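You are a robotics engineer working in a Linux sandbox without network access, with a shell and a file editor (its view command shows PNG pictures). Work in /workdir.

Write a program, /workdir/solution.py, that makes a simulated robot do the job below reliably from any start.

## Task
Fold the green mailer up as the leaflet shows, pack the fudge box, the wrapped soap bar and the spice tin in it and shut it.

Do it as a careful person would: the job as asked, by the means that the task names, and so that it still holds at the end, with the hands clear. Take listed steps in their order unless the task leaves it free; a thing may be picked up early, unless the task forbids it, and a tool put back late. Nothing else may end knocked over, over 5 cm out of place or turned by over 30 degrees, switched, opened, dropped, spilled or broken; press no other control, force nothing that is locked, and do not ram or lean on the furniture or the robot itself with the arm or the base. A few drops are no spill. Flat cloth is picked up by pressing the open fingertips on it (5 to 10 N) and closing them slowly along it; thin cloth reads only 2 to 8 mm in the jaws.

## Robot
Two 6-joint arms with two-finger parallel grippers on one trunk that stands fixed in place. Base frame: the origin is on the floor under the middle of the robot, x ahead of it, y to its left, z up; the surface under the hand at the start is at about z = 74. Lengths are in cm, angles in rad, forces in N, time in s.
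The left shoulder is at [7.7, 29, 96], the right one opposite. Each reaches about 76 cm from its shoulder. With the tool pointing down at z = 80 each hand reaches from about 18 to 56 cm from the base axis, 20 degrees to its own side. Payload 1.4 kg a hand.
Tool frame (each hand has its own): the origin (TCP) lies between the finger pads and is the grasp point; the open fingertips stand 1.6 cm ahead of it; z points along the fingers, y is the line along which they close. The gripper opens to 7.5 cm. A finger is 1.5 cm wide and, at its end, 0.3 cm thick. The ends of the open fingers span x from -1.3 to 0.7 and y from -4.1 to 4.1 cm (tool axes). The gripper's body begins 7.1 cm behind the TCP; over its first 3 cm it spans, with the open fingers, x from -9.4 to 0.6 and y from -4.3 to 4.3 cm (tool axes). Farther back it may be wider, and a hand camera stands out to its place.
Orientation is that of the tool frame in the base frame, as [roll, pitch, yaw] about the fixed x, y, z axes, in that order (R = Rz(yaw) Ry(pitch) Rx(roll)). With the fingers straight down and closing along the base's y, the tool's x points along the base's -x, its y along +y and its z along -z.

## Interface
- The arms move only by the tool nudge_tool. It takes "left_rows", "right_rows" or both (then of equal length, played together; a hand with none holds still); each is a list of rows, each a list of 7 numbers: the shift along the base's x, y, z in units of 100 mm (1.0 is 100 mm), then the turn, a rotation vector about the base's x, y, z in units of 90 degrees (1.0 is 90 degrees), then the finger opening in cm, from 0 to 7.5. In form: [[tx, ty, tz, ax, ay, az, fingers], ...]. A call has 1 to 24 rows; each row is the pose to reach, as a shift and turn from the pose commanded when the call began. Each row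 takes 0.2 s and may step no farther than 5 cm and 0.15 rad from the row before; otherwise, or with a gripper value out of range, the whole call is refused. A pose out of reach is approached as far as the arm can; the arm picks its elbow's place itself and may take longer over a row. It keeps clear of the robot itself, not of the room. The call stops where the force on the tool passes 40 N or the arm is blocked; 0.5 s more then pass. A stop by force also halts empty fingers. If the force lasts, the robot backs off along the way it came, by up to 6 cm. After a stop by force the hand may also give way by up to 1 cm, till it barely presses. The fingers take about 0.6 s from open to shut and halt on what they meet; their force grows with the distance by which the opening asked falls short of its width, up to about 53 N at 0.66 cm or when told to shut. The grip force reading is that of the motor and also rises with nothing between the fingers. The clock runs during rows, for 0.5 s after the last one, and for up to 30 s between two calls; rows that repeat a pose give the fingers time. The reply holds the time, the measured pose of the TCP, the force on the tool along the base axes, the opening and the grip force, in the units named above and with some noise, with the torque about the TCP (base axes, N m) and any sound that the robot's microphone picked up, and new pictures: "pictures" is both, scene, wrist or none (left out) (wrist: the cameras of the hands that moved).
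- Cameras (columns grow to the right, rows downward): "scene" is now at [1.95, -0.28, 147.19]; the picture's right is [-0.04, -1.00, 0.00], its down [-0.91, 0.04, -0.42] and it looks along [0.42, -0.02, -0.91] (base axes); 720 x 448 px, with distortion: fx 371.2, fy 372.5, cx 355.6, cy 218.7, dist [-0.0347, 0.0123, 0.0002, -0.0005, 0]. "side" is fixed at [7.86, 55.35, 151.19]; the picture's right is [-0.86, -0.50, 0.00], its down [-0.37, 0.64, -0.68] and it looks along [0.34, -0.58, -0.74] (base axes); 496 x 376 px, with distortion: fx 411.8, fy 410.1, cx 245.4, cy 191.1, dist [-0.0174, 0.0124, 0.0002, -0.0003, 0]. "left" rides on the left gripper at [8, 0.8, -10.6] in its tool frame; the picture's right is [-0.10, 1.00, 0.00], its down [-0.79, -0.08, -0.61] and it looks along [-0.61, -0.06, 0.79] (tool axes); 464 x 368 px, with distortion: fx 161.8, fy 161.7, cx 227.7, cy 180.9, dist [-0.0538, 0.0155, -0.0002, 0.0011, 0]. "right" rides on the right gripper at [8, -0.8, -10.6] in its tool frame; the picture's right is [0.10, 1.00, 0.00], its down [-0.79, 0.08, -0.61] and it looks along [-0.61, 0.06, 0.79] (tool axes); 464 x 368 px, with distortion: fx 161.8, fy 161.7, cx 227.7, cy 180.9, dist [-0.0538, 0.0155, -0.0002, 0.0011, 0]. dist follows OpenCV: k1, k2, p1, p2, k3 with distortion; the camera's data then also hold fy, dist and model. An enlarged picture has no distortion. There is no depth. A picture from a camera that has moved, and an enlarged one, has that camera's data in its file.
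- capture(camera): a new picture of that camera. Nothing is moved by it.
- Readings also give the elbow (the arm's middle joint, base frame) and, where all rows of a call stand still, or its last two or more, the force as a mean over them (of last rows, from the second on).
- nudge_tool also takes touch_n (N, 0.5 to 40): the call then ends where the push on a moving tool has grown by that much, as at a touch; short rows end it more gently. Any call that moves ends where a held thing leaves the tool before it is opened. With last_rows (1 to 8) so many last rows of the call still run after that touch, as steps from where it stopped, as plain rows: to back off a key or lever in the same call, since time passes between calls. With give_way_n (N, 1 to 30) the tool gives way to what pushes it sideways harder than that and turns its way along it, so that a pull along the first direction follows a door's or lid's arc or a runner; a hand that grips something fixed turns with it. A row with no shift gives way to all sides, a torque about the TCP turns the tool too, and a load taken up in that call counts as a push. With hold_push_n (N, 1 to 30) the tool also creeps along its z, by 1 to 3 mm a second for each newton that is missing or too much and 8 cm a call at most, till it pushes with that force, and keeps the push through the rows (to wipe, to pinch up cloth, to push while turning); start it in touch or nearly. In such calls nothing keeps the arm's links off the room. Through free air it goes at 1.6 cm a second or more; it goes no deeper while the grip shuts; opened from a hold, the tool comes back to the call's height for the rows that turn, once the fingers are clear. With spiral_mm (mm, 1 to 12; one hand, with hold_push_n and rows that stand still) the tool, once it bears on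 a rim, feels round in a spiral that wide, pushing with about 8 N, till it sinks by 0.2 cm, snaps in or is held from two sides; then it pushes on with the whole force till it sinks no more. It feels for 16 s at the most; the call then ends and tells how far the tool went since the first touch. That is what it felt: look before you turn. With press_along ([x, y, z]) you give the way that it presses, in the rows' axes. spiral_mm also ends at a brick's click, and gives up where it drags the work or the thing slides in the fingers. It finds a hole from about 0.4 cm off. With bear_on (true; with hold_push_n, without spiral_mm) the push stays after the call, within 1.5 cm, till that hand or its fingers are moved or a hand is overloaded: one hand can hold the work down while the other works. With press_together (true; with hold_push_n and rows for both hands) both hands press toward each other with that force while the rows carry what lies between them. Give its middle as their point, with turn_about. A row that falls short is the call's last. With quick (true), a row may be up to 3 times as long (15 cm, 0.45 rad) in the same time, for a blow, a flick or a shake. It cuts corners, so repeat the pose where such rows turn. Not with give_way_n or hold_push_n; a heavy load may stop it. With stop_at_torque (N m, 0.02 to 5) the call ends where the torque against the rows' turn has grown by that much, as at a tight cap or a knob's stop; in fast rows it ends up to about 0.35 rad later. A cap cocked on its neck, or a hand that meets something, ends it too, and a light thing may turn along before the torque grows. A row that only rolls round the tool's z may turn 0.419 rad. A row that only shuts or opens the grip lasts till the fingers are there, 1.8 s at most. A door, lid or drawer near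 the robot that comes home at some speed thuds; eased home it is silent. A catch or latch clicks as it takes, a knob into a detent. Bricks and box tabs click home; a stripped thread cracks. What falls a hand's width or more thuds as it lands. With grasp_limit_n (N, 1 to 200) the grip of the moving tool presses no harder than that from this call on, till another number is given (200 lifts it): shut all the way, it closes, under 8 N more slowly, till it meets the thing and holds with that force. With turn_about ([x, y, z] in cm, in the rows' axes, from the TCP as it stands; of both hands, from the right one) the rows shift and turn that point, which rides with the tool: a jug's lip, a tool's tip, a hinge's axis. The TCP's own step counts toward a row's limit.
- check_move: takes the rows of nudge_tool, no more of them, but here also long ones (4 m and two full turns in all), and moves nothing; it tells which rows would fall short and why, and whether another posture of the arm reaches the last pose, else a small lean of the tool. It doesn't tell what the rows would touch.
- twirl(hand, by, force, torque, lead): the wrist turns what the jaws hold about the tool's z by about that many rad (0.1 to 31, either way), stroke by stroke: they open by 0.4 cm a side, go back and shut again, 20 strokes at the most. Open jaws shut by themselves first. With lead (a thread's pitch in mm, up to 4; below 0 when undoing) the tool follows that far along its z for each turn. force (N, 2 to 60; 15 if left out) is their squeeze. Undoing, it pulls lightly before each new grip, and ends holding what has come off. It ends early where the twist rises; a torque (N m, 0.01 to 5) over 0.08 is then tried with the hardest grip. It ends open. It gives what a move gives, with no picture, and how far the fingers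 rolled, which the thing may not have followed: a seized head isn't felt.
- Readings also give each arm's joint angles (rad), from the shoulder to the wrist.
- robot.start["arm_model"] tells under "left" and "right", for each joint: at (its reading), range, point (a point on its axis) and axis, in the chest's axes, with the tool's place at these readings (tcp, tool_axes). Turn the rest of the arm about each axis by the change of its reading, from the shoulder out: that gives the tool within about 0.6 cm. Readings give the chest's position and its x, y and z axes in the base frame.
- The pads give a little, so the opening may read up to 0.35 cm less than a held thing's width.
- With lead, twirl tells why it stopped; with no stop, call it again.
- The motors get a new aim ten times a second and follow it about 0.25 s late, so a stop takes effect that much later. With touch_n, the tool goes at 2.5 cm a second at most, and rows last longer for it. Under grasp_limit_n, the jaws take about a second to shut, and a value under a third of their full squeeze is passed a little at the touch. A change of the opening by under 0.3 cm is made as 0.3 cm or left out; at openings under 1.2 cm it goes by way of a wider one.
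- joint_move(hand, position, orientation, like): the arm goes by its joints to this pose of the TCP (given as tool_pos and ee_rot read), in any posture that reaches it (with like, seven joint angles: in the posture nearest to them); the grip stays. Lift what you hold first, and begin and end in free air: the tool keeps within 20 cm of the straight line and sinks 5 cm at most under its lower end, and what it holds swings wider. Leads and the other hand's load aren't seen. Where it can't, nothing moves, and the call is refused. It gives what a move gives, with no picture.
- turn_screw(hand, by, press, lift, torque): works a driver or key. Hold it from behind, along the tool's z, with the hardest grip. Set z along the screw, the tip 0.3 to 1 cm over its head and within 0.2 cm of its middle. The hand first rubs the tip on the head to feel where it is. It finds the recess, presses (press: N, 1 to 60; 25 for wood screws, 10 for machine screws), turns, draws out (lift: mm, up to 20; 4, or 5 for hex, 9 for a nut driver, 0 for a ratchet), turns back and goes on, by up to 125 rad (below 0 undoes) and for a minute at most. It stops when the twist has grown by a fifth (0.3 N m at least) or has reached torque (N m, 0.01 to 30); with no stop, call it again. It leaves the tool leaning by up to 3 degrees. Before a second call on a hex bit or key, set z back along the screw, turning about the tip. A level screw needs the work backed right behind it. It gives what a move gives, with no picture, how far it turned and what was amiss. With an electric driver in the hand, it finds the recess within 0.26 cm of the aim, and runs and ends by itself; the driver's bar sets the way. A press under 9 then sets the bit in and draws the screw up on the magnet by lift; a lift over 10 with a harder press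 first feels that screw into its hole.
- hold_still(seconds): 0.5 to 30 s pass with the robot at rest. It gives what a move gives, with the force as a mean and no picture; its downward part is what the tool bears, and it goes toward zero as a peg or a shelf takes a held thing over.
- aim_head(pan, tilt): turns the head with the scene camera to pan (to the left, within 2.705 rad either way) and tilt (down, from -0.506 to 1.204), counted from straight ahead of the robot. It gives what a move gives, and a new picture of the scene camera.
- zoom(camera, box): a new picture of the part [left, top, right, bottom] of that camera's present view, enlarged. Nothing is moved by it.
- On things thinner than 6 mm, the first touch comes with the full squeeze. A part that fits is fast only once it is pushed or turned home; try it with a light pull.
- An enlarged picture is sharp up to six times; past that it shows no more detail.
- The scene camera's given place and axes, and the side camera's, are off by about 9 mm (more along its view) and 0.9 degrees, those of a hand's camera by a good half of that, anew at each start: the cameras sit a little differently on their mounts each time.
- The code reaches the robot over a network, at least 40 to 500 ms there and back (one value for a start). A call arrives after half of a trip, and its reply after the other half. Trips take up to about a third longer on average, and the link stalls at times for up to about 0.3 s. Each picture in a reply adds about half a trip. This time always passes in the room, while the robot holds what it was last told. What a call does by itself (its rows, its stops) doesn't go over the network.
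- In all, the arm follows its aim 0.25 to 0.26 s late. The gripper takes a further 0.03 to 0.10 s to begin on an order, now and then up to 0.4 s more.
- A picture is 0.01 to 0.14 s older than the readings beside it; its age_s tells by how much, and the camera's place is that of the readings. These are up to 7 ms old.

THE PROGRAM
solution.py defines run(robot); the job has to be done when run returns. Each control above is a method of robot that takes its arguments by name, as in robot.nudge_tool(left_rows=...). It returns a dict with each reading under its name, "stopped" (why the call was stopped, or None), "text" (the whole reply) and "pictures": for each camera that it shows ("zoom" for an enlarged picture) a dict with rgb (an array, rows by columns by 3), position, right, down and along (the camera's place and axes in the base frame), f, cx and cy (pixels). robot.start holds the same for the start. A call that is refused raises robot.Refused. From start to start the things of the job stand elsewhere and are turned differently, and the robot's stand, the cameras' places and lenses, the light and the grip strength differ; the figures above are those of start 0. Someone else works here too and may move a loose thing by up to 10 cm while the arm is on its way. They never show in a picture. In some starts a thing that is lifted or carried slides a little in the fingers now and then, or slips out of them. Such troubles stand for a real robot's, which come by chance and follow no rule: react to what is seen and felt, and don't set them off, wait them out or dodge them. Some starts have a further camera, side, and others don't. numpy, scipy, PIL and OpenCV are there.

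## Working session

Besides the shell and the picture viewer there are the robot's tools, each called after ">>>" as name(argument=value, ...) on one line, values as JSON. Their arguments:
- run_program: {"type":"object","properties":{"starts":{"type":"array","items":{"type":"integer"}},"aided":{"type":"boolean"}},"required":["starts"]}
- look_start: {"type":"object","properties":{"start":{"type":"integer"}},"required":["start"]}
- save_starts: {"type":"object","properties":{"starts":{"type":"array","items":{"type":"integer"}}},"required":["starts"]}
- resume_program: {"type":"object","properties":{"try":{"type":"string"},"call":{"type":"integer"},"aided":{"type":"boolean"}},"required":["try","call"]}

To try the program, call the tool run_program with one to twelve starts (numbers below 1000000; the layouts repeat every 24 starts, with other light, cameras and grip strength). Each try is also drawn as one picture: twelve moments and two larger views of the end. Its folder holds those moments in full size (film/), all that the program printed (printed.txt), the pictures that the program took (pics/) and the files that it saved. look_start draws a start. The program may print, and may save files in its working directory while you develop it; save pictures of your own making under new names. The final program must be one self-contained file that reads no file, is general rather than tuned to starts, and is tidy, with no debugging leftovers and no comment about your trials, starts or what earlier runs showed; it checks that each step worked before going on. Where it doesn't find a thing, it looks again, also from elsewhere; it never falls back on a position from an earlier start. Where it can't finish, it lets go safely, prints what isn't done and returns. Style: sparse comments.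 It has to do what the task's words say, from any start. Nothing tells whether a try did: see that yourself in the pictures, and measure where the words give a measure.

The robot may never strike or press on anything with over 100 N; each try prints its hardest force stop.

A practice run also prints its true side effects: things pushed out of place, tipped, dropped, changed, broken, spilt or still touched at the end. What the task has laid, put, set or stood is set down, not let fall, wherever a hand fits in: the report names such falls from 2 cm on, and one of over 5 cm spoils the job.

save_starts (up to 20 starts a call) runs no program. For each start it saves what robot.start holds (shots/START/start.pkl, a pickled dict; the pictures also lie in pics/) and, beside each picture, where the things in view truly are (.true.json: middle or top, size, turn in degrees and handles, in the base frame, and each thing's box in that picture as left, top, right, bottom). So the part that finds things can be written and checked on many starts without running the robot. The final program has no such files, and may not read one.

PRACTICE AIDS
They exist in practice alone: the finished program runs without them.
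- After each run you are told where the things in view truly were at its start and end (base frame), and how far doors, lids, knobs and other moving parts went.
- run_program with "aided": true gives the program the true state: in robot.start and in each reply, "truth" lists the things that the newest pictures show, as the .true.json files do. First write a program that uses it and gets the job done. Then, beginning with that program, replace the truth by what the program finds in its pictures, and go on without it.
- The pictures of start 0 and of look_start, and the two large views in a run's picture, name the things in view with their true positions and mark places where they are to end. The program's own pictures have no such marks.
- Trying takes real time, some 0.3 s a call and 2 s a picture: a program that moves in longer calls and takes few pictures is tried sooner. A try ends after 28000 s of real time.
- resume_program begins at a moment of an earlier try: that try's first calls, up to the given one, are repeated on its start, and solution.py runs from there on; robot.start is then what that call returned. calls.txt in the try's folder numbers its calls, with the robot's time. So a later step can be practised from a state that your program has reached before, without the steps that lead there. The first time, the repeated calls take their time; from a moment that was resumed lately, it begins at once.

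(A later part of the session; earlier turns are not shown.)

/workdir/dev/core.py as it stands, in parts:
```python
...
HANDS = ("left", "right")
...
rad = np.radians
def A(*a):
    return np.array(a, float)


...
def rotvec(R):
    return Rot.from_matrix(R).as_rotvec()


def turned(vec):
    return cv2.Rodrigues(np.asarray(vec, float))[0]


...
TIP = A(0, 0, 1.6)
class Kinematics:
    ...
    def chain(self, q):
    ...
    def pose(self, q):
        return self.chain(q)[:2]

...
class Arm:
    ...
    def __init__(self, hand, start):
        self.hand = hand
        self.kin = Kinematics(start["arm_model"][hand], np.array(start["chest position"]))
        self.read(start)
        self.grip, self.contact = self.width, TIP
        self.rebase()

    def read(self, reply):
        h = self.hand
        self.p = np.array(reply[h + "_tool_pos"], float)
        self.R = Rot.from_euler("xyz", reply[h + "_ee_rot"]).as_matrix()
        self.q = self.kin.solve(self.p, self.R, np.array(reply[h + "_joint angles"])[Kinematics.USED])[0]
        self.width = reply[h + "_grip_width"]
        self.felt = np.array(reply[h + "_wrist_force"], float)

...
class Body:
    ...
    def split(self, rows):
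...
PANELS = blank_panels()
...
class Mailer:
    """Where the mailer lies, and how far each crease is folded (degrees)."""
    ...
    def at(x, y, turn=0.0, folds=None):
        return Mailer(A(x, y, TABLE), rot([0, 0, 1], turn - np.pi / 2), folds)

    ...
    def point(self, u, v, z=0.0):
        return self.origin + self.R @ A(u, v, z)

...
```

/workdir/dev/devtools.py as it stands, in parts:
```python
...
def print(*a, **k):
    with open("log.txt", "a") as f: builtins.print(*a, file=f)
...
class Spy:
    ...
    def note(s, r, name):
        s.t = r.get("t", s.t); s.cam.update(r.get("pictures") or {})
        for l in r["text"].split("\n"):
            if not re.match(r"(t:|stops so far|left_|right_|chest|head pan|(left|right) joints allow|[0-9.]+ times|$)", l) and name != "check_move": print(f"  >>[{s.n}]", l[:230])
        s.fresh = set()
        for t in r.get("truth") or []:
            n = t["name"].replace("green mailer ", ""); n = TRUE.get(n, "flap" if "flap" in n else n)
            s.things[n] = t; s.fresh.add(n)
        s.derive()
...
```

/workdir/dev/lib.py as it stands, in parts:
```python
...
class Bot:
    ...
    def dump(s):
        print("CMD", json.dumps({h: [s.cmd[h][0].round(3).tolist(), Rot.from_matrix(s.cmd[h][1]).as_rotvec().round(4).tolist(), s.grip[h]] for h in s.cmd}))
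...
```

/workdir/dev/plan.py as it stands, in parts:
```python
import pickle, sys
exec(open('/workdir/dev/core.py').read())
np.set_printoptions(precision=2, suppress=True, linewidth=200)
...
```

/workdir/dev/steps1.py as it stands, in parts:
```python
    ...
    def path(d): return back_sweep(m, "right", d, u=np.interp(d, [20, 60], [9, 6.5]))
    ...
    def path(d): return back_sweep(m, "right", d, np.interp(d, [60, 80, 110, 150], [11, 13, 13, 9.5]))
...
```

View /workdir/pics/m.png

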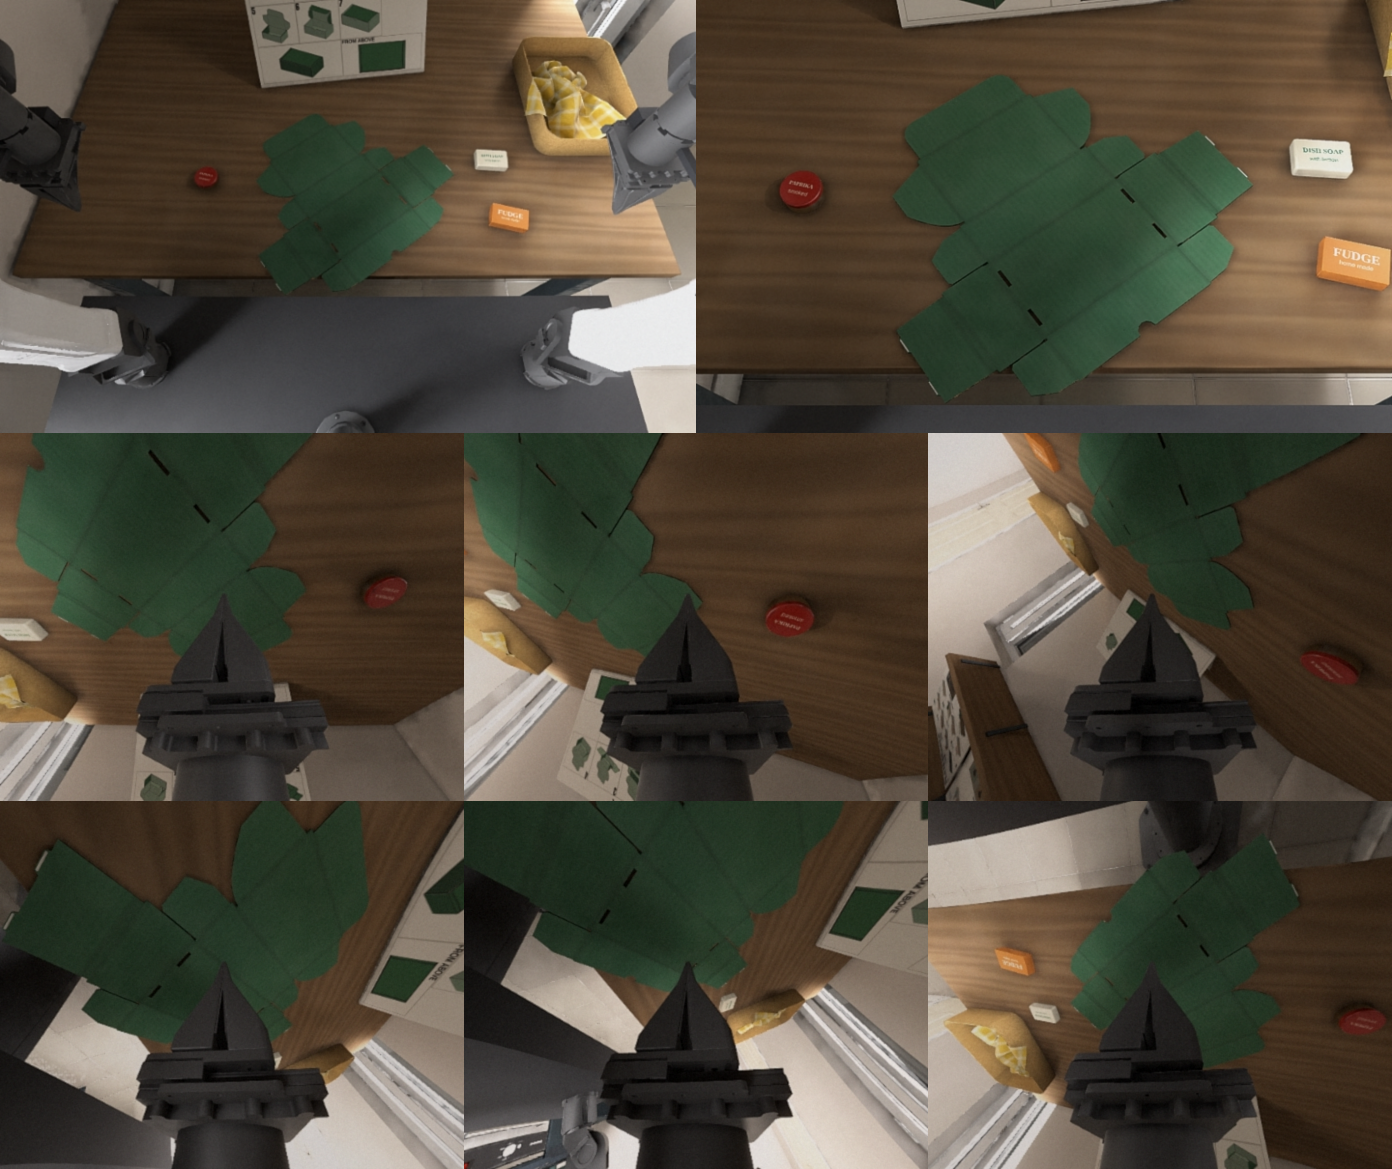

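```bash
mkdir -p /workdir/dev && cd /workdir && cat > dev/c1.py <<'E'
import pickle, sys, time
exec(open('/workdir/dev/core.py').read())
from scipy.optimize import least_squares
np.set_printoptions(precision=2, suppress=True, linewidth=200)
class View:
    def __init__(self, pic):
        u, _, vt = np.linalg.svd(np.stack([pic["right"], pic["down"], pic["along"]], 1))
        self.p, self.R = np.array(pic["position"], float), u @ vt
        self.f, self.c, self.dist = A(pic["f"], pic.get("fy", pic["f"])), A(pic["cx"], pic["cy"]), pic.get("dist")
        self.rgb = pic["rgb"]; self.im = cv2.GaussianBlur(self.rgb.astype(np.float32), (0, 0), 0.7)
        self.green = np.log((self.im[..., 1] + 3) / (self.im[..., 0] + 3))
    def pixel(self, P, pose=None):
        p, R = pose or (self.p, self.R)
        d = (P - p) @ R; z = np.maximum(d[..., 2], 0.5); x, y = d[..., 0] / z, d[..., 1] / z
        if self.dist is not None:
            k1, k2, p1, p2, _ = self.dist; r = np.minimum(x * x + y * y, 4); s = 1 + k1 * r + k2 * r * r
            x, y = x * s + 2 * p1 * x * y + p2 * (r + 2 * x * x), y * s + p1 * (r + 2 * y * y) + 2 * p2 * x * y
        return np.stack([x, y], -1) * self.f + self.c
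    def sample(self, im, px):
        return cv2.remap(im, px[..., 0].astype(np.float32), px[..., 1].astype(np.float32), cv2.INTER_LINEAR, borderMode=cv2.BORDER_REPLICATE)
def outline(step=0.5):
    polys = {n: np.array(p[3]) for n, p in PANELS.items()}; out = []
    for n, poly in polys.items():
        for a, b in zip(poly, np.roll(poly, -1, 0)):
            L = np.linalg.norm(b - a); t = (b - a) / L; nrm = A(t[1], -t[0]); k = max(1, int(L / step))
            for s in (np.arange(k) + 0.5) / k:
                p = a + (b - a) * s
                if all(cv2.pointPolygonTest(q.astype(np.float32), tuple(p + nrm * d), False) < 0 for q in polys.values() for d in (0.1, 0.5, 0.9)): out.append([*p, *t])
    return np.array(out)
OUT = outline()
GRIP = np.array([(228, 150), (290, 250), (345, 250), (345, 368), (120, 368), (120, 250), (170, 250)], np.int32)
def edges(v, P, T, pose, reach, mask=None):
    a = v.pixel(P, pose); t = v.pixel(P + T * 0.05, pose) - a; scale = np.linalg.norm(t, axis=1); t /= scale[:, None] + 1e-9
    n = np.stack([-t[:, 1], t[:, 0]], 1)
    s = np.arange(-reach - 2, reach + 2.01, 0.5)
    px = a[:, None] + n[:, None] * s[:, None]
    im = sum(v.sample(v.im, px + t[:, None] * k) for k in (-1, 0, 1)) / 3
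    D = im[..., 1] - im[..., 0]; g = np.log((im[..., 1] + 3) / (im[..., 0] + 3))
    grad = (D[:, 2:-4] - D[:, 4:-2]); ok = (g[:, :-6] > 0.25) & (g[:, 6:] < 0.15)
    sc = grad * ok * np.exp(-(s[3:-3] / reach) ** 2); k = np.clip(sc.argmax(1), 1, sc.shape[1] - 2); i = np.arange(len(k))
    l, c, r = grad[i, k - 1], grad[i, k], grad[i, k + 1]
    off = s[3:-3][k] + 0.5 * np.clip(0.5 * (l - r) / np.minimum(l - 2 * c + r, -1e-3), -1, 1)
    q = a + n * off[:, None]; H, W = v.green.shape
    good = (sc[i, k] > 2) & (q > 3).all(1) & (q < (W - 4, H - 4)).all(1) & (((P - pose[0]) @ pose[1])[:, 2] > 3)
    if mask is not None: good &= v.sample(mask, q[:, None])[:, 0] == 0
    return good, q, n
def moved(pose, x): return pose[0] + pose[1] @ x[:3], pose[1] @ turned(x[3:])
def fit(v, m, pose, reaches, mask=None, sig=A(1, 1, 1, .1, .1, .1)):
    P = np.c_[OUT[:, :2], np.full(len(OUT), 0.3)] @ m.R.T + m.origin; T = np.c_[OUT[:, 2:], np.zeros(len(OUT))] @ m.R.T
    x = np.zeros(6)
    for reach in reaches:
        good, q, n = edges(v, P, T, moved(pose, x), reach, mask)
        f = lambda x: np.r_[((v.pixel(P[good], moved(pose, x)) - q[good]) * n[good]).sum(1), x / sig * 0.3]
        r = least_squares(f, x, loss="cauchy", f_scale=max(0.5, reach / 5), x_scale=sig); x = r.x
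    return moved(pose, x), good, q, n, r.fun[:-6], P, np.linalg.inv(r.jac.T @ r.jac)
def draw(v, P, pose, good, q):
    im = v.rgb.copy(); im = (255 * (im / 255) ** 0.7).astype(np.uint8)
    for p in v.pixel(P, pose):
        if np.abs(p).max() < 2000: cv2.circle(im, tuple(np.round(p * 8).astype(int)), 6, (255, 255, 0), -1, cv2.LINE_AA, 3)
    return im
if __name__ == "__main__":
  res = {}
  for st in (7, 11, 2):
    d = pickle.load(open(f'runs/078_start{st}/calib.pkl', 'rb')); t = d["things"]["green mailer"]
    m = Mailer.at(*t["centre"][:2], rad(t["yaw"] + 90)); print(st, t, d["after"]["green mailer"]["centre"])
    ims = []; out = []
    for k in ("scene", "zoom"):
        v = View(d[k]); pose, good, q, n, r, P, C = fit(v, m, (v.p, v.R), (25, 15, 8, 4, 3), sig=A(1, 1, 1, .02, .02, .02))
        print(k, good.sum(), np.median(np.abs(r)), pose[0] - v.p, np.degrees(rotvec(pose[1] @ v.R.T)), np.sqrt(np.diag(C)) * 0.3 * A(1, 1, 1, 57, 57, 57))
        head = pose
    cv2.imwrite(f'pics/z{st}.png', draw(v, P, pose, good, q)[..., ::-1])
    mask = cv2.fillPoly(np.zeros((368, 464), np.uint8), [GRIP], 1)
    for i, s in enumerate(d["shots"]):
        v = View(s["pic"]); pose, good, q, n, r, P, C = fit(v, m, (v.p, v.R), (25, 25, 15, 15, 8, 4, 3, 3), mask)
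        print(i, s["h"], good.sum(), round(np.median(np.abs(r)), 2), pose[0] - v.p, np.degrees(rotvec(pose[1] @ v.R.T)), np.sqrt(np.diag(C))[:3] * 0.3)
        ims.append(draw(v, P, pose, good, q)); out.append(dict(pose=pose, good=good, q=q, n=n, r=r))
    res[st] = dict(shots=out, head=head)
    cv2.imwrite(f'pics/w{st}.png', np.vstack([np.hstack(ims[i:i + 4]) for i in (0, 4, 8)])[..., ::-1])
  pickle.dump(res, open('pics/c1.pkl', 'wb'))
E
time python3 dev/c1.py | head -42
```

```text
7 {'name': 'green mailer', 'centre': [36.7, -3.3, 74.1], 'size': [19.6, 11.3, 0.3], 'yaw': -53.0, 'tilt': 0, 'foot_top_z': [74.0, 74.3]} [36.7, -3.3, 74.1]
scene 302 0.2790589827061788 [ 0.59 -0.89 -0.06] [0.69 0.8  0.49] [0.12 0.15 0.04 0.1  0.08 0.03]
zoom 311 0.3315572068344331 [ 0.55 -1.16 -0.08] [0.9  0.73 0.54] [0.07 0.09 0.03 0.06 0.05 0.02]
0 left 194 0.25 [ 0.44  0.49 -0.06] [-1.31  0.4   1.32] [0.02 0.02 0.02]
1 left 175 0.12 [0.08 0.53 0.12] [-1.35 -0.38  1.3 ] [0.02 0.03 0.03]
2 left 212 0.24 [0.1  0.44 0.17] [-1.3   0.07  0.4 ] [0.03 0.02 0.02]
3 left 160 0.07 [0.38 0.65 0.18] [-1.    0.1   0.34] [0.03 0.03 0.03]
4 left 231 0.46 [ 0.27  0.33 -0.58] [-1.43  0.96  1.03] [0.02 0.02 0.01]
5 left 140 0.19 [ 0.04 -0.02 -0.26] [-0.82  0.8   0.64] [0.03 0.02 0.02]
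6 left 179 0.07 [ 0.15 -0.21  0.32] [-1.5   0.43  0.19] [0.06 0.02 0.02]
7 left 160 0.18 [ 0.28  0.19 -0.32] [-1.53  0.07  1.07] [0.03 0.02 0.01]
8 left 228 0.25 [-0.25  0.51 -0.14] [-1.16  0.55  0.49] [0.06 0.03 0.01]
9 left 157 0.09 [ 0.68 -0.01 -0.26] [-0.69  1.74  0.26] [0.07 0.02 0.02]
10 left 216 0.35 [ 0.29  0.11 -0.43] [-0.76  0.06  1.27] [0.03 0.05 0.01]
11 left 213 0.29 [-0.04  0.56 -0.04] [-1.6  -0.4   1.13] [0.03 0.05 0.02]
12 left 201 0.4 [-0.22  0.85 -0.13] [-1.2  -0.2   1.04] [0.02 0.02 0.02]
13 left 146 0.3 [ 0.47  0.95 -0.14] [-1.28  0.3   0.48] [0.05 0.02 0.01]
14 left 211 0.23 [ 0.44  0.26 -0.17] [-1.58  0.36  1.14] [0.03 0.04 0.02]
15 left 193 0.29 [ 0.49  0.53 -0.06] [-1.27  0.41  1.44] [0.02 0.02 0.02]
16 right 187 0.28 [-0.59 -0.24  0.21] [-0.5  -2.24  0.47] [0.04 0.03 0.02]
17 right 193 0.18 [-0.55 -0.47  0.24] [-1.35 -2.18  0.43] [0.02 0.03 0.04]
18 right 215 0.23 [-0.63 -0.44 -0.43] [-1.05 -2.29 -0.81] [0.04 0.03 0.02]
19 right 159 0.21 [-0.67 -0.15  0.22] [-0.31 -1.96 -0.46] [0.08 0.04 0.03]
20 right 205 0.19 [-0.02  0.06  0.87] [-0.15 -1.96  0.24] [0.02 0.03 0.01]
21 right 198 0.22 [ 0.24 -0.02  0.66] [-0.22 -2.15  0.44] [0.02 0.02 0.02]
22 right 237 0.16 [ 0.67 -0.45  0.48] [-1.05 -1.5   0.63] [0.02 0.02 0.02]
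23 right 155 0.2 [-0.49 -0.31 -0.49] [-1.16 -2.06  0.57] [0.02 0.02 0.01]
24 right 244 0.26 [-0.99  0.45  0.45] [-2.07 -1.64  0.45] [0.04 0.04 0.01]
25 right 208 0.25 [-0.03 -0.01  0.87] [-0.23 -1.8   0.11] [0.04 0.04 0.02]
26 right 233 0.32 [-0.78 -0.57 -0.18] [ 0.03 -3.    0.83] [0.04 0.05 0.01]
27 right 185 0.25 [-1.17  0.08  0.1 ] [-1.76 -2.51  0.6 ] [0.05 0.09 0.09]
28 right 156 0.17 [-1.07  0.09 -0.37] [-1.6  -3.15 -0.02] [0.04 0.06 0.06]
29 right 142 0.21 [-0.35 -0.6  -0.2 ] [-0.27 -2.17  0.09] [0.06 0.05 0.02]
30 right 241 0.24 [-0.74 -0.44 -0.05] [-1.26 -2.29  0.36] [0.05 0.03 0.03]
31 right 188 0.28 [-0.56 -0.33  0.18] [-0.54 -2.31  0.31] [0.04 0.03 0.02]
11 {'name': 'green mailer', 'centre': [44.1, 4.7, 74.1], 'size': [19.6, 11.3, 0.3], 'yaw': -90.0, 'tilt': 0, 'foot_top_z': [74.0, 74.3]} [44.1, 4.7, 74.1]
scene 310 0.12944851144125716 [-0.47  0.11 -2.02] [-0.23  0.33 -0.23] [0.17 0.09 0.06 0.06 0.11 0.03]
zoom 310 0.32631624844494495 [-0.3   0.03 -1.98] [-0.15  0.4  -0.18] [0.08 0.05 0.03 0.04 0.05 0.01]
0 left 223 0.37 [ 0.9  -0.61  1.5 ] [2.8  1.89 1.42] [0.03 0.03 0.01]
1 left 244 0.23 [ 1.1  -0.48  2.  ] [1.53 3.55 1.75] [0.02 0.02 0.02]
2 left 231 0.18 [ 0.44 -0.05  1.17] [0.35 4.24 1.99] [0.02 0.02 0.01]
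3 left 167 0.18 [0.04 0.07 0.81] [1.25 1.87 1.8 ] [0.03 0.02 0.01]
real	0m4.877s
user	0m4.726s
sys	0m0.260s
```

```bash
cd /workdir && cat > dev/c2.py <<'E'
exec(open('/workdir/dev/c1.py').read().split('if __name__')[0])
res = pickle.load(open('pics/c1.pkl', 'rb'))
def grav(K, q):
    """gravity torque proxies: hand mass near the gripper body, forearm mass, upper arm mass"""
    p, R, pts, ax = K.chain(q); g = A(0, 0, -1)
    masses = [(p + R @ A(-2, 0, -12), 1.0, 6), ((pts[3] + pts[2]) / 2, 1.2, 3), ((pts[1] + pts[2]) / 2, 1.5, 2)]
    tau = np.zeros(6)
    for c, mass, n in masses:
        tau[:n] += (np.cross(ax[:n], c - pts[:n]) @ g) * mass * 9.81 / 100
    return tau
for st in (7, 11, 2):
    d = pickle.load(open(f'runs/078_start{st}/calib.pkl', 'rb'))
    for h in HANDS:
        K = Kinematics(d["start"]["arm_model"][h], np.array(d["start"]["chest position"]))
        S = [(s, r) for s, r in zip(d["shots"], res[st]["shots"]) if s["h"] == h]
        v0 = View(S[0][0]["pic"]); mount = (S[0][0]["R"].T @ (v0.p - S[0][0]["p"]), S[0][0]["R"].T @ v0.R)
        def model(x, s):
            q = s["q"] + x[:6] + x[12:18] * grav(K, s["q"]) + x[18:24] * np.sign(s["lead"])
            p, R = K.pose(q); cp, cR = moved((p + R @ mount[0], R @ mount[1]), x[6:12])
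            B = turned(x[27:30]); c = K.point[0]
            return (B @ (cp - c) + c + x[24:27], B @ cR), B @ (p + R @ TIP - c) + c + x[24:27]
        print(st, h)
        for name, use in (("offsets", range(12)), ("+sag", range(18)), ("+lash", list(range(12)) + list(range(18, 24))), ("+both", range(24)), ("+base", range(30))):
            use = list(use); sig = np.r_[[0.03] * 6, [0.4] * 3, [0.01] * 3, [0.005] * 3, [0.02] * 3, [0.01] * 6, [0.3] * 3, [0.01] * 3][use]
            def full(y): x = np.zeros(30); x[use] = y; return x
            def f(y):
                e = []
                for s, r in S:
                    (p, R), _ = model(full(y), s); e += [(p - r["pose"][0]) / 0.1, rotvec(R @ r["pose"][1].T) / 0.004]
                return np.r_[np.concatenate(e), y / sig]
            r = least_squares(f, np.zeros(len(use)), x_scale=sig, loss="soft_l1"); x = full(r.x); e = r.fun[:-len(use)].reshape(-1, 6)
            tipd = np.array([model(x, s)[1] - (s["p"] + s["R"] @ TIP) for s, _ in S])
            print(f"  {name:8s} rms {0.1*np.sqrt((e[:, :3]**2).sum(1).mean()):.2f}cm {np.degrees(0.004*np.sqrt((e[:, 3:]**2).sum(1).mean())):.2f}deg  off", np.degrees(x[:6]), "tip mean", tipd.mean(0), "sd", tipd.std(0))
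            if name in ("+both",): print("       mount", x[6:9], np.degrees(x[9:12]), "sag", np.degrees(x[12:18]), "lash", np.degrees(x[18:24]))
E
python3 dev/c1.py > /dev/null; time python3 dev/c2.py
```

```text
7 left
  offsets  rms 0.28cm 0.48deg  off [-0.8  -0.44  0.67 -0.55 -1.19  0.14] tip mean [0.05 0.19 0.13] sd [0.09 0.11 0.15]
  +sag     rms 0.26cm 0.46deg  off [-0.82 -1.04  1.02 -0.36 -1.1   0.14] tip mean [0.02 0.23 0.18] sd [0.08 0.12 0.14]
  +lash    rms 0.26cm 0.42deg  off [-0.77 -0.34  0.7  -0.52 -1.24  0.17] tip mean [0.03 0.17 0.05] sd [0.09 0.13 0.16]
  +both    rms 0.26cm 0.38deg  off [-0.81 -0.94  1.   -0.28 -1.14  0.15] tip mean [0.01 0.22 0.11] sd [0.08 0.15 0.14]
       mount [0.3  0.11 0.25] [-0.16 -0.07 -0.22] sag [ 0.    0.08 -0.11  0.09 -0.75  0.76] lash [-0.14 -0.06  0.04  0.21 -0.05  0.07]
  +base    rms 0.21cm 0.31deg  off [-0.62  0.28  0.95 -0.78 -1.78  0.37] tip mean [0.04 0.22 0.15] sd [0.09 0.18 0.22]
7 right
  offsets  rms 0.29cm 0.43deg  off [ 0.93 -1.07  1.18 -1.77  1.86 -0.05] tip mean [0.1  0.13 0.06] sd [0.13 0.14 0.3 ]
  +sag     rms 0.29cm 0.37deg  off [ 0.88 -1.86  1.16 -1.54  1.85 -0.07] tip mean [0.08 0.1  0.11] sd [0.14 0.13 0.31]
  +lash    rms 0.27cm 0.43deg  off [ 0.93 -1.13  1.17 -1.73  1.83 -0.03] tip mean [0.07 0.13 0.04] sd [0.12 0.14 0.27]
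  +both    rms 0.29cm 0.35deg  off [ 0.88 -1.77  0.93 -1.47  1.86 -0.06] tip mean [0.05 0.08 0.1 ] sd [0.14 0.13 0.28]
       mount [-0.52 -0.06 -0.59] [-0.38  0.11  0.29] sag [ 0.    0.09  0.04  0.42 -0.56  1.31] lash [-0.02  0.04  0.1   0.08 -0.1   0.06]
  +base    rms 0.20cm 0.32deg  off [ 0.48 -1.01 -0.05 -0.8   1.4  -0.25] tip mean [-0.01  0.22  0.04] sd [0.13 0.12 0.24]
11 left
  offsets  rms 0.58cm 0.39deg  off [ 0.25  2.45 -4.5   5.44  1.86  1.62] tip mean [0.02 0.28 0.02] sd [0.41 0.13 0.37]
  +sag     rms 0.56cm 0.40deg  off [ 0.3   3.09 -4.45  5.25  1.93  1.64] tip mean [ 0.03  0.25 -0.04] sd [0.38 0.13 0.37]
  +lash    rms 0.53cm 0.38deg  off [ 0.19  2.59 -4.5   5.24  1.84  1.57] tip mean [ 0.06  0.31 -0.02] sd [0.38 0.15 0.39]
  +both    rms 0.52cm 0.40deg  off [ 0.22  2.84 -3.92  5.15  1.87  1.57] tip mean [ 0.06  0.29 -0.05] sd [0.35 0.15 0.39]
       mount [-0.08  0.75 -0.38] [-0.43 -0.16 -0.26] sag [-0.   -0.03 -0.15  0.05 -0.2  -0.87] lash [-0.14 -0.22 -0.01 -0.21 -0.06 -0.02]
  +base    rms 0.21cm 0.31deg  off [ 0.53  0.71 -0.51  3.53  1.6   1.97] tip mean [ 0.21  0.37 -0.1 ] sd [0.17 0.4  0.33]
11 right
  offsets  rms 0.38cm 0.38deg  off [ 0.05  1.44 -2.69  3.74  2.01 -0.58] tip mean [ 0.04 -0.61 -0.18] sd [0.3  0.2  0.33]
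  +sag     rms 0.36cm 0.37deg  off [ 0.05  1.6  -2.48  3.76  2.05 -0.56] tip mean [ 0.04 -0.61 -0.16] sd [0.27 0.19 0.34]
  +lash    rms 0.35cm 0.37deg  off [ 0.09  1.57 -2.8   3.66  1.97 -0.55] tip mean [ 0.06 -0.56 -0.21] sd [0.32 0.19 0.34]
  +both    rms 0.34cm 0.36deg  off [ 0.09  1.53 -2.47  3.72  2.   -0.54] tip mean [ 0.06 -0.57 -0.19] sd [0.29 0.19 0.35]
       mount [0.26 0.36 1.12] [-0.12 -0.12 -0.34] sag [-0.    0.01 -0.11  0.37 -0.22  0.23] lash [-0.13 -0.11  0.05 -0.02 -0.07  0.  ]
  +base    rms 0.19cm 0.33deg  off [ 0.18  0.78 -0.65  2.79  1.3  -0.33] tip mean [ 0.14 -0.41 -0.35] sd [0.21 0.27 0.3 ]
2 left
  offsets  rms 0.33cm 0.53deg  off [-0.33  0.04 -0.16  0.34 -0.01  1.78] tip mean [0.05 0.14 0.05] sd [0.09 0.06 0.06]
  +sag     rms 0.33cm 0.53deg  off [-0.31 -0.04 -0.99  0.27 -0.01  1.8 ] tip mean [0.03 0.13 0.02] sd [0.11 0.08 0.06]
  +lash    rms 0.33cm 0.51deg  off [-0.34  0.25 -0.38  0.45 -0.08  1.76] tip mean [ 0.08  0.12 -0.03] sd [0.1  0.1  0.14]
  +both    rms 0.32cm 0.52deg  off [-0.32  0.08 -1.43  0.49 -0.07  1.78] tip mean [ 0.05  0.11 -0.03] sd [0.11 0.12 0.16]
       mount [ 0.02  0.26 -0.38] [-0.38 -0.3  -0.52] sag [-0.    0.02  0.29  0.17 -0.3   0.15] lash [-0.15 -0.01  0.37  0.47 -0.06  0.07]
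  +base    rms 0.18cm 0.30deg  off [ 0.47  0.95 -0.49  0.19 -0.63  2.68] tip mean [0.04 0.21 0.09] sd [0.18 0.14 0.17]
2 right
  offsets  rms 0.24cm 0.41deg  off [ 0.16 -0.06 -0.06  0.33  1.06  2.4 ] tip mean [-0.   -0.09 -0.01] sd [0.11 0.08 0.1 ]
  +sag     rms 0.23cm 0.39deg  off [ 0.15 -0.44  0.04  0.37  1.1   2.39] tip mean [ 0.01 -0.09  0.01] sd [0.1  0.09 0.1 ]
  +lash    rms 0.23cm 0.40deg  off [ 0.19  0.07 -0.12  0.3   1.06  2.43] tip mean [ 0.02 -0.06 -0.08] sd [0.13 0.11 0.09]
  +both    rms 0.22cm 0.38deg  off [ 0.17 -0.35  0.05  0.4   1.09  2.41] tip mean [ 0.03 -0.07 -0.04] sd [0.12 0.12 0.11]
       mount [-0.06 -0.26 -0.88] [-0.9   0.04  0.31] sag [ 0.    0.05 -0.07  0.44 -0.14 -0.25] lash [-0.09 -0.02  0.04  0.14  0.05  0.02]
  +base    rms 0.18cm 0.31deg  off [-0.02  0.16 -0.01  0.31  0.45  2.37] tip mean [ 0.04 -0.03 -0.06] sd [0.13 0.14 0.11]
real	0m29.097s
user	0m29.187s
sys	0m0.108s
```

View /workdir/pics/z11.png

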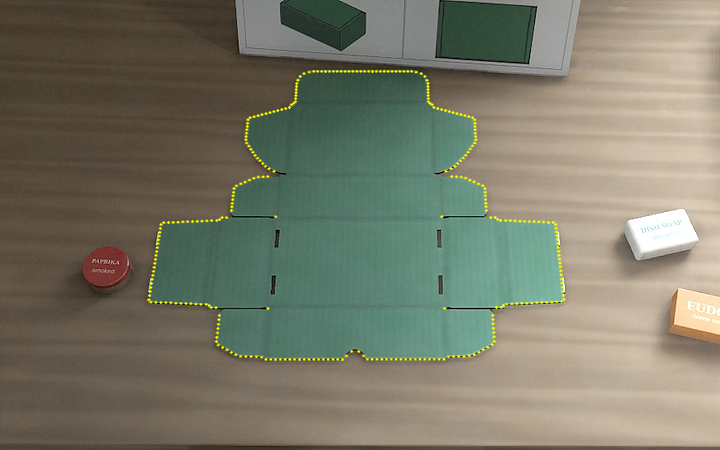

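```bash
cd /workdir && cat > dev/c3.py <<'E'
exec(open('/workdir/dev/c1.py').read().split('if __name__')[0])
import os
# refine the outline: mean residual (cm) per sample over head zooms of many starts and wrist views
views = []
for st in (7, 11, 2):
    d = pickle.load(open(f'runs/078_start{st}/calib.pkl', 'rb')); t = d["things"]["green mailer"]
    m = Mailer.at(*t["centre"][:2], rad(t["yaw"] + 90))
    views.append((View(d["zoom"]), m, None, 4))
    mask = cv2.fillPoly(np.zeros((368, 464), np.uint8), [GRIP], 1)
    views += [(View(s["pic"]), m, mask, 1) for s in d["shots"]]
poses = [fit(v, m, (v.p, v.R), (25, 25, 15, 15, 8, 4, 3), mask)[0] for v, m, mask, w in views]
N = np.c_[OUT[:, 3], -OUT[:, 2]]; O0 = OUT.copy(); tot = np.zeros(len(OUT))
key = {}
for i, p in enumerate(OUT): key.setdefault((round(abs(p[0]), 2), round(p[1], 2)), []).append(i)
for it in range(5):
    num = np.zeros(len(OUT)); den = np.zeros(len(OUT)) + 1e-6; med = []; allpx = []
    for k, (v, m, mask, w) in enumerate(views):
        poses[k], good, q, n, r, P, C = fit(v, m, poses[k], (3,), mask)
        sc = ((v.pixel(P + np.c_[N, np.zeros(len(N))] @ m.R.T * 0.05, poses[k]) - v.pixel(P, poses[k])) * n).sum(1)[good] / 0.05
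        wt = w * np.minimum(np.abs(sc), 8) ** 2 / (1 + (r / 0.5) ** 2)
        num[good] += wt * -r / sc; den[good] += wt; med.append(np.median(np.abs(r))); allpx.append(np.median(-r * np.sign(sc)))
    dd = np.zeros(len(OUT))
    for idx in key.values(): dd[idx] = num[idx].sum() / den[idx].sum()
    OUT[:, :2] += N * dd[:, None]; tot += dd
    print(it, np.median(med), np.abs(dd).mean(), np.mean(allpx))
for i in range(len(OUT)):
    if O0[i, 0] > 0 and i % 1 == 0: print(f"({OUT[i,0]:.2f},{OUT[i,1]:.2f}){tot[i]:+.2f}", end=" ")
np.save('pics/outline.npy', OUT)
E
time python3 dev/c3.py
```

```text
0 0.22628482958319643 0.034378920753634336 -0.0196067253804043
1 0.14665466916318348 0.018085263208153558 -0.016495366832344188
2 0.11818659838388368 0.009313444344703865 -0.004647083428854504
3 0.10661713407019392 0.005102276528877142 -0.0025686000118947294
4 0.09854510869649859 0.0030936976330717477 -0.002158436056847059
(0.41,-10.89)-0.10 (0.98,-11.47)-0.09 (1.30,-11.81)-0.07 (1.80,-11.83)-0.05 (2.30,-11.84)-0.04 (2.80,-11.84)-0.04 (3.30,-11.84)-0.04 (3.80,-11.84)-0.04 (4.30,-11.84)-0.04 (4.80,-11.84)-0.04 (5.30,-11.84)-0.04 (5.80,-11.84)-0.04 (6.30,-11.84)-0.04 (6.80,-11.84)-0.04 (7.30,-11.84)-0.04 (7.80,-11.84)-0.04 (8.30,-11.83)-0.05 (8.80,-11.83)-0.05 (9.30,-11.82)-0.06 (9.52,-5.91)-0.03 (9.57,5.90)+0.02 (8.62,22.55)-0.13 (8.50,22.70)-0.10 (8.28,23.05)-0.02 (8.26,23.55)-0.04 (8.26,24.05)-0.04 (8.27,24.55)-0.03 (8.26,25.05)-0.04 (8.26,25.55)-0.04 (8.23,26.05)-0.07 (8.12,26.59)-0.06 (7.85,27.21)-0.08 (7.47,27.68)-0.01 (6.86,28.05)+0.10 (6.25,28.21)+0.11 (5.75,28.26)+0.16 (5.25,28.26)+0.16 (4.75,28.26)+0.16 (4.25,28.26)+0.16 (3.75,28.26)+0.16 (3.25,28.26)+0.16 (2.75,28.26)+0.16 (2.25,28.26)+0.16 (1.75,28.26)+0.16 (1.25,28.27)+0.17 (0.75,28.27)+0.17 (0.25,28.25)+0.15 (15.16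,-5.86)+0.06 (15.67,-5.86)+0.06 (16.05,-5.55)+0.12 (15.97,5.55)+0.04 (15.67,5.74)-0.06 (15.16,5.77)-0.03 (16.25,-5.47)+0.07 (16.25,5.36)-0.04 (16.84,-5.44)+0.05 (17.39,-5.41)+0.06 (17.93,-5.39)+0.05 (18.48,-5.36)+0.06 (19.02,-5.33)+0.05 (19.56,-5.30)+0.05 (20.11,-5.27)+0.05 (20.65,-5.24)+0.05 (21.19,-5.21)+0.04 (21.74,-5.19)+0.05 (22.28,-5.12)+0.01 (22.55,-4.84)+0.00 (22.58,-4.33)+0.03 (22.70,-3.82)+0.15 (22.71,-3.31)+0.16 (22.70,-2.80)+0.15 (22.72,-2.29)+0.17 (22.59,-1.78)+0.04 (22.57,-1.27)+0.02 (22.57,-0.76)+0.02 (22.57,-0.25)+0.02 (22.56,0.25)+0.01 (22.56,0.76)+0.01 (22.56,1.28)+0.01 (22.62,1.79)+0.07 (22.69,2.29)+0.14 (22.68,2.80)+0.13 (22.67,3.31)+0.12 (22.68,3.82)+0.13 (22.57,4.34)+0.02 (22.49,4.84)-0.06 (22.27,5.03)-0.08 (21.73,5.10)-0.04 (21.19,5.13)-0.04 (20.65,5.16)-0.04 (20.10,5.18)-0.04 (19.56,5.20)-0.05 (19.01,5.23)-0.04 (18.47,5.26)-0.04 (17.93,5.29)-0.04 (17.38,5.30)-0.06 (16.84,5.32)-0.07 (9.78,-11.65)+0.01 (10.32,-11.58)-0.02 (10.87,-11.54)-0.03 (11.42,-11.51)-0.03 (11.97,-11.47)-0.05 (12.47,-11.32)-0.04 (12.97,-11.05)-0.03 (13.46,-10.78)-0.03 (13.95,-10.50)-0.02 (14.44,-10.22)-0.03 (14.75,-9.84)+0.05 (14.77,-9.33)+0.07 (14.76,-8.81)+0.06 (14.76,-8.30)+0.06 (14.77,-7.79)+0.07 (14.76,-7.27)+0.06 (14.76,-6.76)+0.06 (14.75,6.76)+0.05 (14.76,7.27)+0.06 (14.76,7.79)+0.06 (14.77,8.30)+0.07 (14.77,8.81)+0.07 (14.77,9.33)+0.07 (14.70,9.84)-0.00 (14.41,10.15)-0.10 (13.92,10.44)-0.09 (13.43,10.73)-0.08 (12.94,10.99)-0.10 (12.44,11.26)-0.12 (11.97,11.38)-0.13 (11.42,11.43)-0.12 (10.87,11.46)-0.12 (10.16,12.45)-0.08 (10.76,12.79)-0.08 (11.23,13.14)-0.06 (11.62,13.51)-0.01 (11.99,13.89)+0.01 (12.33,14.30)+0.01 (12.66,14.72)+0.02 (12.98,15.16)+0.05 (13.28,15.62)+0.06 (13.56,16.08)+0.06 (13.81,16.56)+0.01 (13.92,17.06)-0.03 (13.93,17.57)-0.02 (13.93,18.09)-0.02 (13.93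,18.60)-0.02 (13.93,19.11)-0.02 (13.92,19.63)-0.03 (13.78,20.14)-0.17 (13.65,20.31)-0.18 (13.20,20.53)-0.13 (12.73,20.70)-0.12 (12.25,20.87)-0.11 (11.78,21.05)-0.09 (11.31,21.21)-0.09 (10.84,21.38)-0.09 (10.36,21.55)-0.09 (9.89,21.71)-0.09 (9.41,21.87)-0.09 (8.95,22.08)-0.04 
real	0m5.708s
user	0m5.539s
sys	0m0.355s
```

```bash
cd /workdir && python3 - <<'E'
s=open('dev/c1.py').read()
s=s.replace("OUT = outline()\n","OUT = outline()\nimport os\nif os.path.exists('pics/outline.npy'): OUT = np.load('pics/outline.npy'); OUT[:, 1] += 0.05\n")
open('dev/c1.py','w').write(s)
s=open('dev/c2.py').read()
s=s.replace('''(("offsets", range(12)), ("+sag", range(18)), ("+lash", list(range(12)) + list(range(18, 24))), ("+both", range(24)), ("+base", range(30)))''','''(("offsets", range(12)), ("+T", list(range(12)) + [24, 25, 26]), ("+T+sag", list(range(18)) + [24, 25, 26]), ("+T+lash", list(range(12)) + list(range(18, 27))), ("+both", range(30)))''')
s=s.replace("[0.3] * 3, [0.01] * 3][use]","[3] * 3, [0.01] * 3][use]").replace("[0.03] * 6","[0.05] * 6").replace('"lash", np.degrees(x[18:24]))','"lash", np.degrees(x[18:24]), "T", x[24:27], np.degrees(x[27:30]))')
open('dev/c2.py','w').write(s)
E
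python3 dev/c1.py | grep -E "^(scene|zoom)"; time python3 dev/c2.py | cut -c1-230
```

```text
scene 303 0.06514384005226173 [ 0.44 -0.5  -0.16] [0.46 0.66 0.4 ] [0.09 0.11 0.04 0.07 0.06 0.02]
zoom 312 0.09074471213174165 [ 0.51 -0.46 -0.2 ] [0.47 0.66 0.4 ] [0.05 0.06 0.02 0.04 0.03 0.01]
scene 310 0.15455068927532628 [-0.24  0.03 -1.77] [-0.19  0.52 -0.22] [0.16 0.1  0.05 0.07 0.11 0.03]
zoom 311 0.08323074638895725 [ 0.07 -0.06 -1.69] [-0.11  0.69 -0.15] [0.06 0.04 0.02 0.02 0.04 0.01]
scene 283 0.14289691015468386 [-0.8   0.56  1.46] [-0.63 -0.87  0.5 ] [0.23 0.12 0.05 0.08 0.15 0.03]
zoom 288 0.056265973193799404 [-0.43  0.2   1.22] [-0.34 -0.77  0.58] [0.09 0.05 0.02 0.03 0.06 0.01]
7 left
  offsets  rms 0.22cm 0.35deg  off [-0.86 -0.95  1.39 -0.98 -1.12  0.12] tip mean [-0.06  0.31  0.15] sd [0.13 0.11 0.16]
  +T       rms 0.19cm 0.35deg  off [-0.85 -0.44  1.49 -1.56 -1.1   0.13] tip mean [-0.08  0.39  0.3 ] sd [0.14 0.12 0.15]
  +T+sag   rms 0.18cm 0.32deg  off [-0.84 -1.    1.35 -1.25 -1.02  0.12] tip mean [-0.1   0.37  0.29] sd [0.13 0.14 0.15]
  +T+lash  rms 0.17cm 0.34deg  off [-0.85 -0.44  1.53 -1.47 -1.15  0.13] tip mean [-0.1   0.36  0.24] sd [0.12 0.13 0.17]
  +both    rms 0.11cm 0.16deg  off [-0.76  0.09  1.11 -1.05 -1.84  0.37] tip mean [-0.07  0.29  0.17] sd [0.1  0.19 0.25]
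       mount [0.29 0.1  0.34] [-0.07 -0.02 -0.16] sag [-0.    0.06 -0.    0.06  0.17  0.1 ] lash [-0.13 -0.05  0.06  0.12 -0.08 -0.05] T [0.02 0.12 0.12] [ 0.22 -1.25  0.03]
7 right
  offsets  rms 0.19cm 0.29deg  off [ 0.88 -0.76  0.9  -1.75  1.71 -0.12] tip mean [ 0.18  0.17 -0.  ] sd [0.13 0.14 0.28]
  +T       rms 0.11cm 0.27deg  off [ 0.61 -0.12 -0.17 -1.27  1.67 -0.35] tip mean [0.1  0.15 0.11] sd [0.13 0.19 0.28]
  +T+sag   rms 0.11cm 0.24deg  off [ 0.64 -0.5  -0.36 -0.96  1.71 -0.31] tip mean [0.09 0.15 0.12] sd [0.13 0.17 0.28]
  +T+lash  rms 0.10cm 0.25deg  off [ 0.57 -0.06 -0.27 -1.19  1.63 -0.38] tip mean [0.11 0.16 0.05] sd [0.15 0.17 0.28]
  +both    rms 0.07cm 0.15deg  off [ 0.62  0.2  -0.34 -0.96  1.31 -0.21] tip mean [0.12 0.19 0.05] sd [0.15 0.15 0.25]
       mount [-0.57 -0.06 -0.61] [-0.32  0.06  0.25] sag [-0.    0.04 -0.03  0.32  0.26  0.43] lash [-0.12 -0.05  0.01  0.05 -0.05 -0.01] T [-0.41 -0.02 -0.14] [-0.03 -0.75  0.02]
11 left
  offsets  rms 0.56cm 0.32deg  off [ 0.16  2.25 -4.15  5.16  1.77  1.58] tip mean [-0.01  0.33  0.02] sd [0.39 0.13 0.36]
  +T       rms 0.18cm 0.28deg  off [0.47 0.05 0.16 3.03 1.82 1.88] tip mean [ 0.22  0.4  -0.19] sd [0.17 0.4  0.31]
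  +T+sag   rms 0.18cm 0.26deg  off [ 0.51 -0.2  -0.25  3.17  1.86  1.89] tip mean [ 0.21  0.39 -0.21] sd [0.17 0.43 0.31]
  +T+lash  rms 0.17cm 0.26deg  off [0.47 0.2  0.01 3.02 1.82 1.87] tip mean [ 0.22  0.41 -0.2 ] sd [0.16 0.41 0.32]
  +both    rms 0.16cm 0.20deg  off [ 0.51  0.43 -0.14  3.2   1.62  1.96] tip mean [ 0.22  0.38 -0.23] sd [0.16 0.45 0.32]
       mount [-0.01  0.92 -0.5 ] [-0.34 -0.18 -0.22] sag [0.   0.04 0.05 0.14 0.28 0.02] lash [-0.08 -0.09  0.01 -0.06 -0.03 -0.03] T [ 1.48 -0.04 -0.1 ] [-0.07 -0.77 -0.02]
11 right
  offsets  rms 0.32cm 0.30deg  off [ 0.    1.23 -2.2   3.33  2.02 -0.71] tip mean [-0.   -0.67 -0.23] sd [0.27 0.19 0.32]
  +T       rms 0.20cm 0.28deg  off [ 0.16  0.12 -0.1   2.36  2.05 -0.58] tip mean [ 0.16 -0.5  -0.41] sd [0.19 0.27 0.31]
  +T+sag   rms 0.20cm 0.25deg  off [ 0.16 -0.14 -0.53  2.56  2.09 -0.58] tip mean [ 0.15 -0.49 -0.41] sd [0.18 0.29 0.31]
  +T+lash  rms 0.18cm 0.29deg  off [ 0.13  0.29 -0.13  2.29  2.01 -0.63] tip mean [ 0.16 -0.48 -0.47] sd [0.2  0.28 0.31]
  +both    rms 0.15cm 0.19deg  off [ 0.18  0.4  -0.41  2.58  1.44 -0.45] tip mean [ 0.17 -0.46 -0.46] sd [0.19 0.3  0.3 ]
       mount [0.18 0.53 0.95] [-0.07 -0.14 -0.24] sag [0.   0.04 0.02 0.39 0.15 0.05] lash [-0.1  -0.12  0.07  0.04 -0.06 -0.06] T [ 0.78  0.29 -0.28] [-0.25 -0.84  0.01]
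2 left
  offsets  rms 0.24cm 0.47deg  off [-0.47 -0.3   0.35  0.02 -0.05  1.75] tip mean [-0.    0.25  0.07] sd [0.09 0.08 0.06]
  +T       rms 0.16cm 0.33deg  off [ 0.32 -0.21  0.18 -0.12  0.06  2.46] tip mean [-0.03  0.34  0.18] sd [0.12 0.09 0.06]
  +T+sag   rms 0.16cm 0.30deg  off [ 0.32 -0.47 -0.32  0.13  0.12  2.42] tip mean [-0.04  0.33  0.16] sd [0.14 0.1  0.06]
  +T+lash  rms 0.15cm 0.33deg  off [ 0.31 -0.15  0.02 -0.02  0.05  2.45] tip mean [-0.04  0.33  0.14] sd [0.12 0.09 0.08]
  +both    rms 0.08cm 0.16deg  off [ 0.36  0.65 -0.24  0.17 -0.61  2.62] tip mean [-0.    0.28  0.09] sd [0.17 0.13 0.15]
       mount [ 0.08  0.21 -0.2 ] [-0.17 -0.34 -0.48] sag [-0.    0.03  0.02  0.33  0.67 -0.28] lash [-0.1  -0.05  0.01  0.01 -0.03 -0.04] T [ 0.16  0.66 -0.19] [ 0.19 -1.29 -0.01]
2 right
  offsets  rms 0.15cm 0.34deg  off [ 0.07 -0.18  0.23  0.05  0.97  2.4 ] tip mean [-0.01 -0.14 -0.04] sd [0.1  0.08 0.09]
  +T       rms 0.15cm 0.31deg  off [-0.09  0.04  0.25 -0.14  0.97  2.25] tip mean [-0.01 -0.15 -0.01] sd [0.09 0.07 0.09]
  +T+sag   rms 0.15cm 0.28deg  off [-0.1  -0.26  0.1   0.1   1.03  2.22] tip mean [-0.02 -0.14 -0.02] sd [0.09 0.09 0.08]
  +T+lash  rms 0.15cm 0.29deg  off [-0.12  0.1   0.26 -0.13  0.96  2.22] tip mean [-0.01 -0.12 -0.09] sd [0.11 0.1  0.09]
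  +both    rms 0.12cm 0.19deg  off [-0.09  0.36  0.07  0.16  0.45  2.37] tip mean [ 0.01 -0.09 -0.11] sd [0.12 0.13 0.09]
       mount [-0.07 -0.19 -0.87] [-0.81  0.05  0.2 ] sag [ 0.    0.04 -0.03  0.3   0.25 -0.19] lash [-0.12 -0.07  0.01  0.04  0.03 -0.06] T [-0.04  0.07 -0.08] [-0.22 -0.82 -0.  ]
real	0m31.202s
user	0m31.316s
sys	0m0.080s
```

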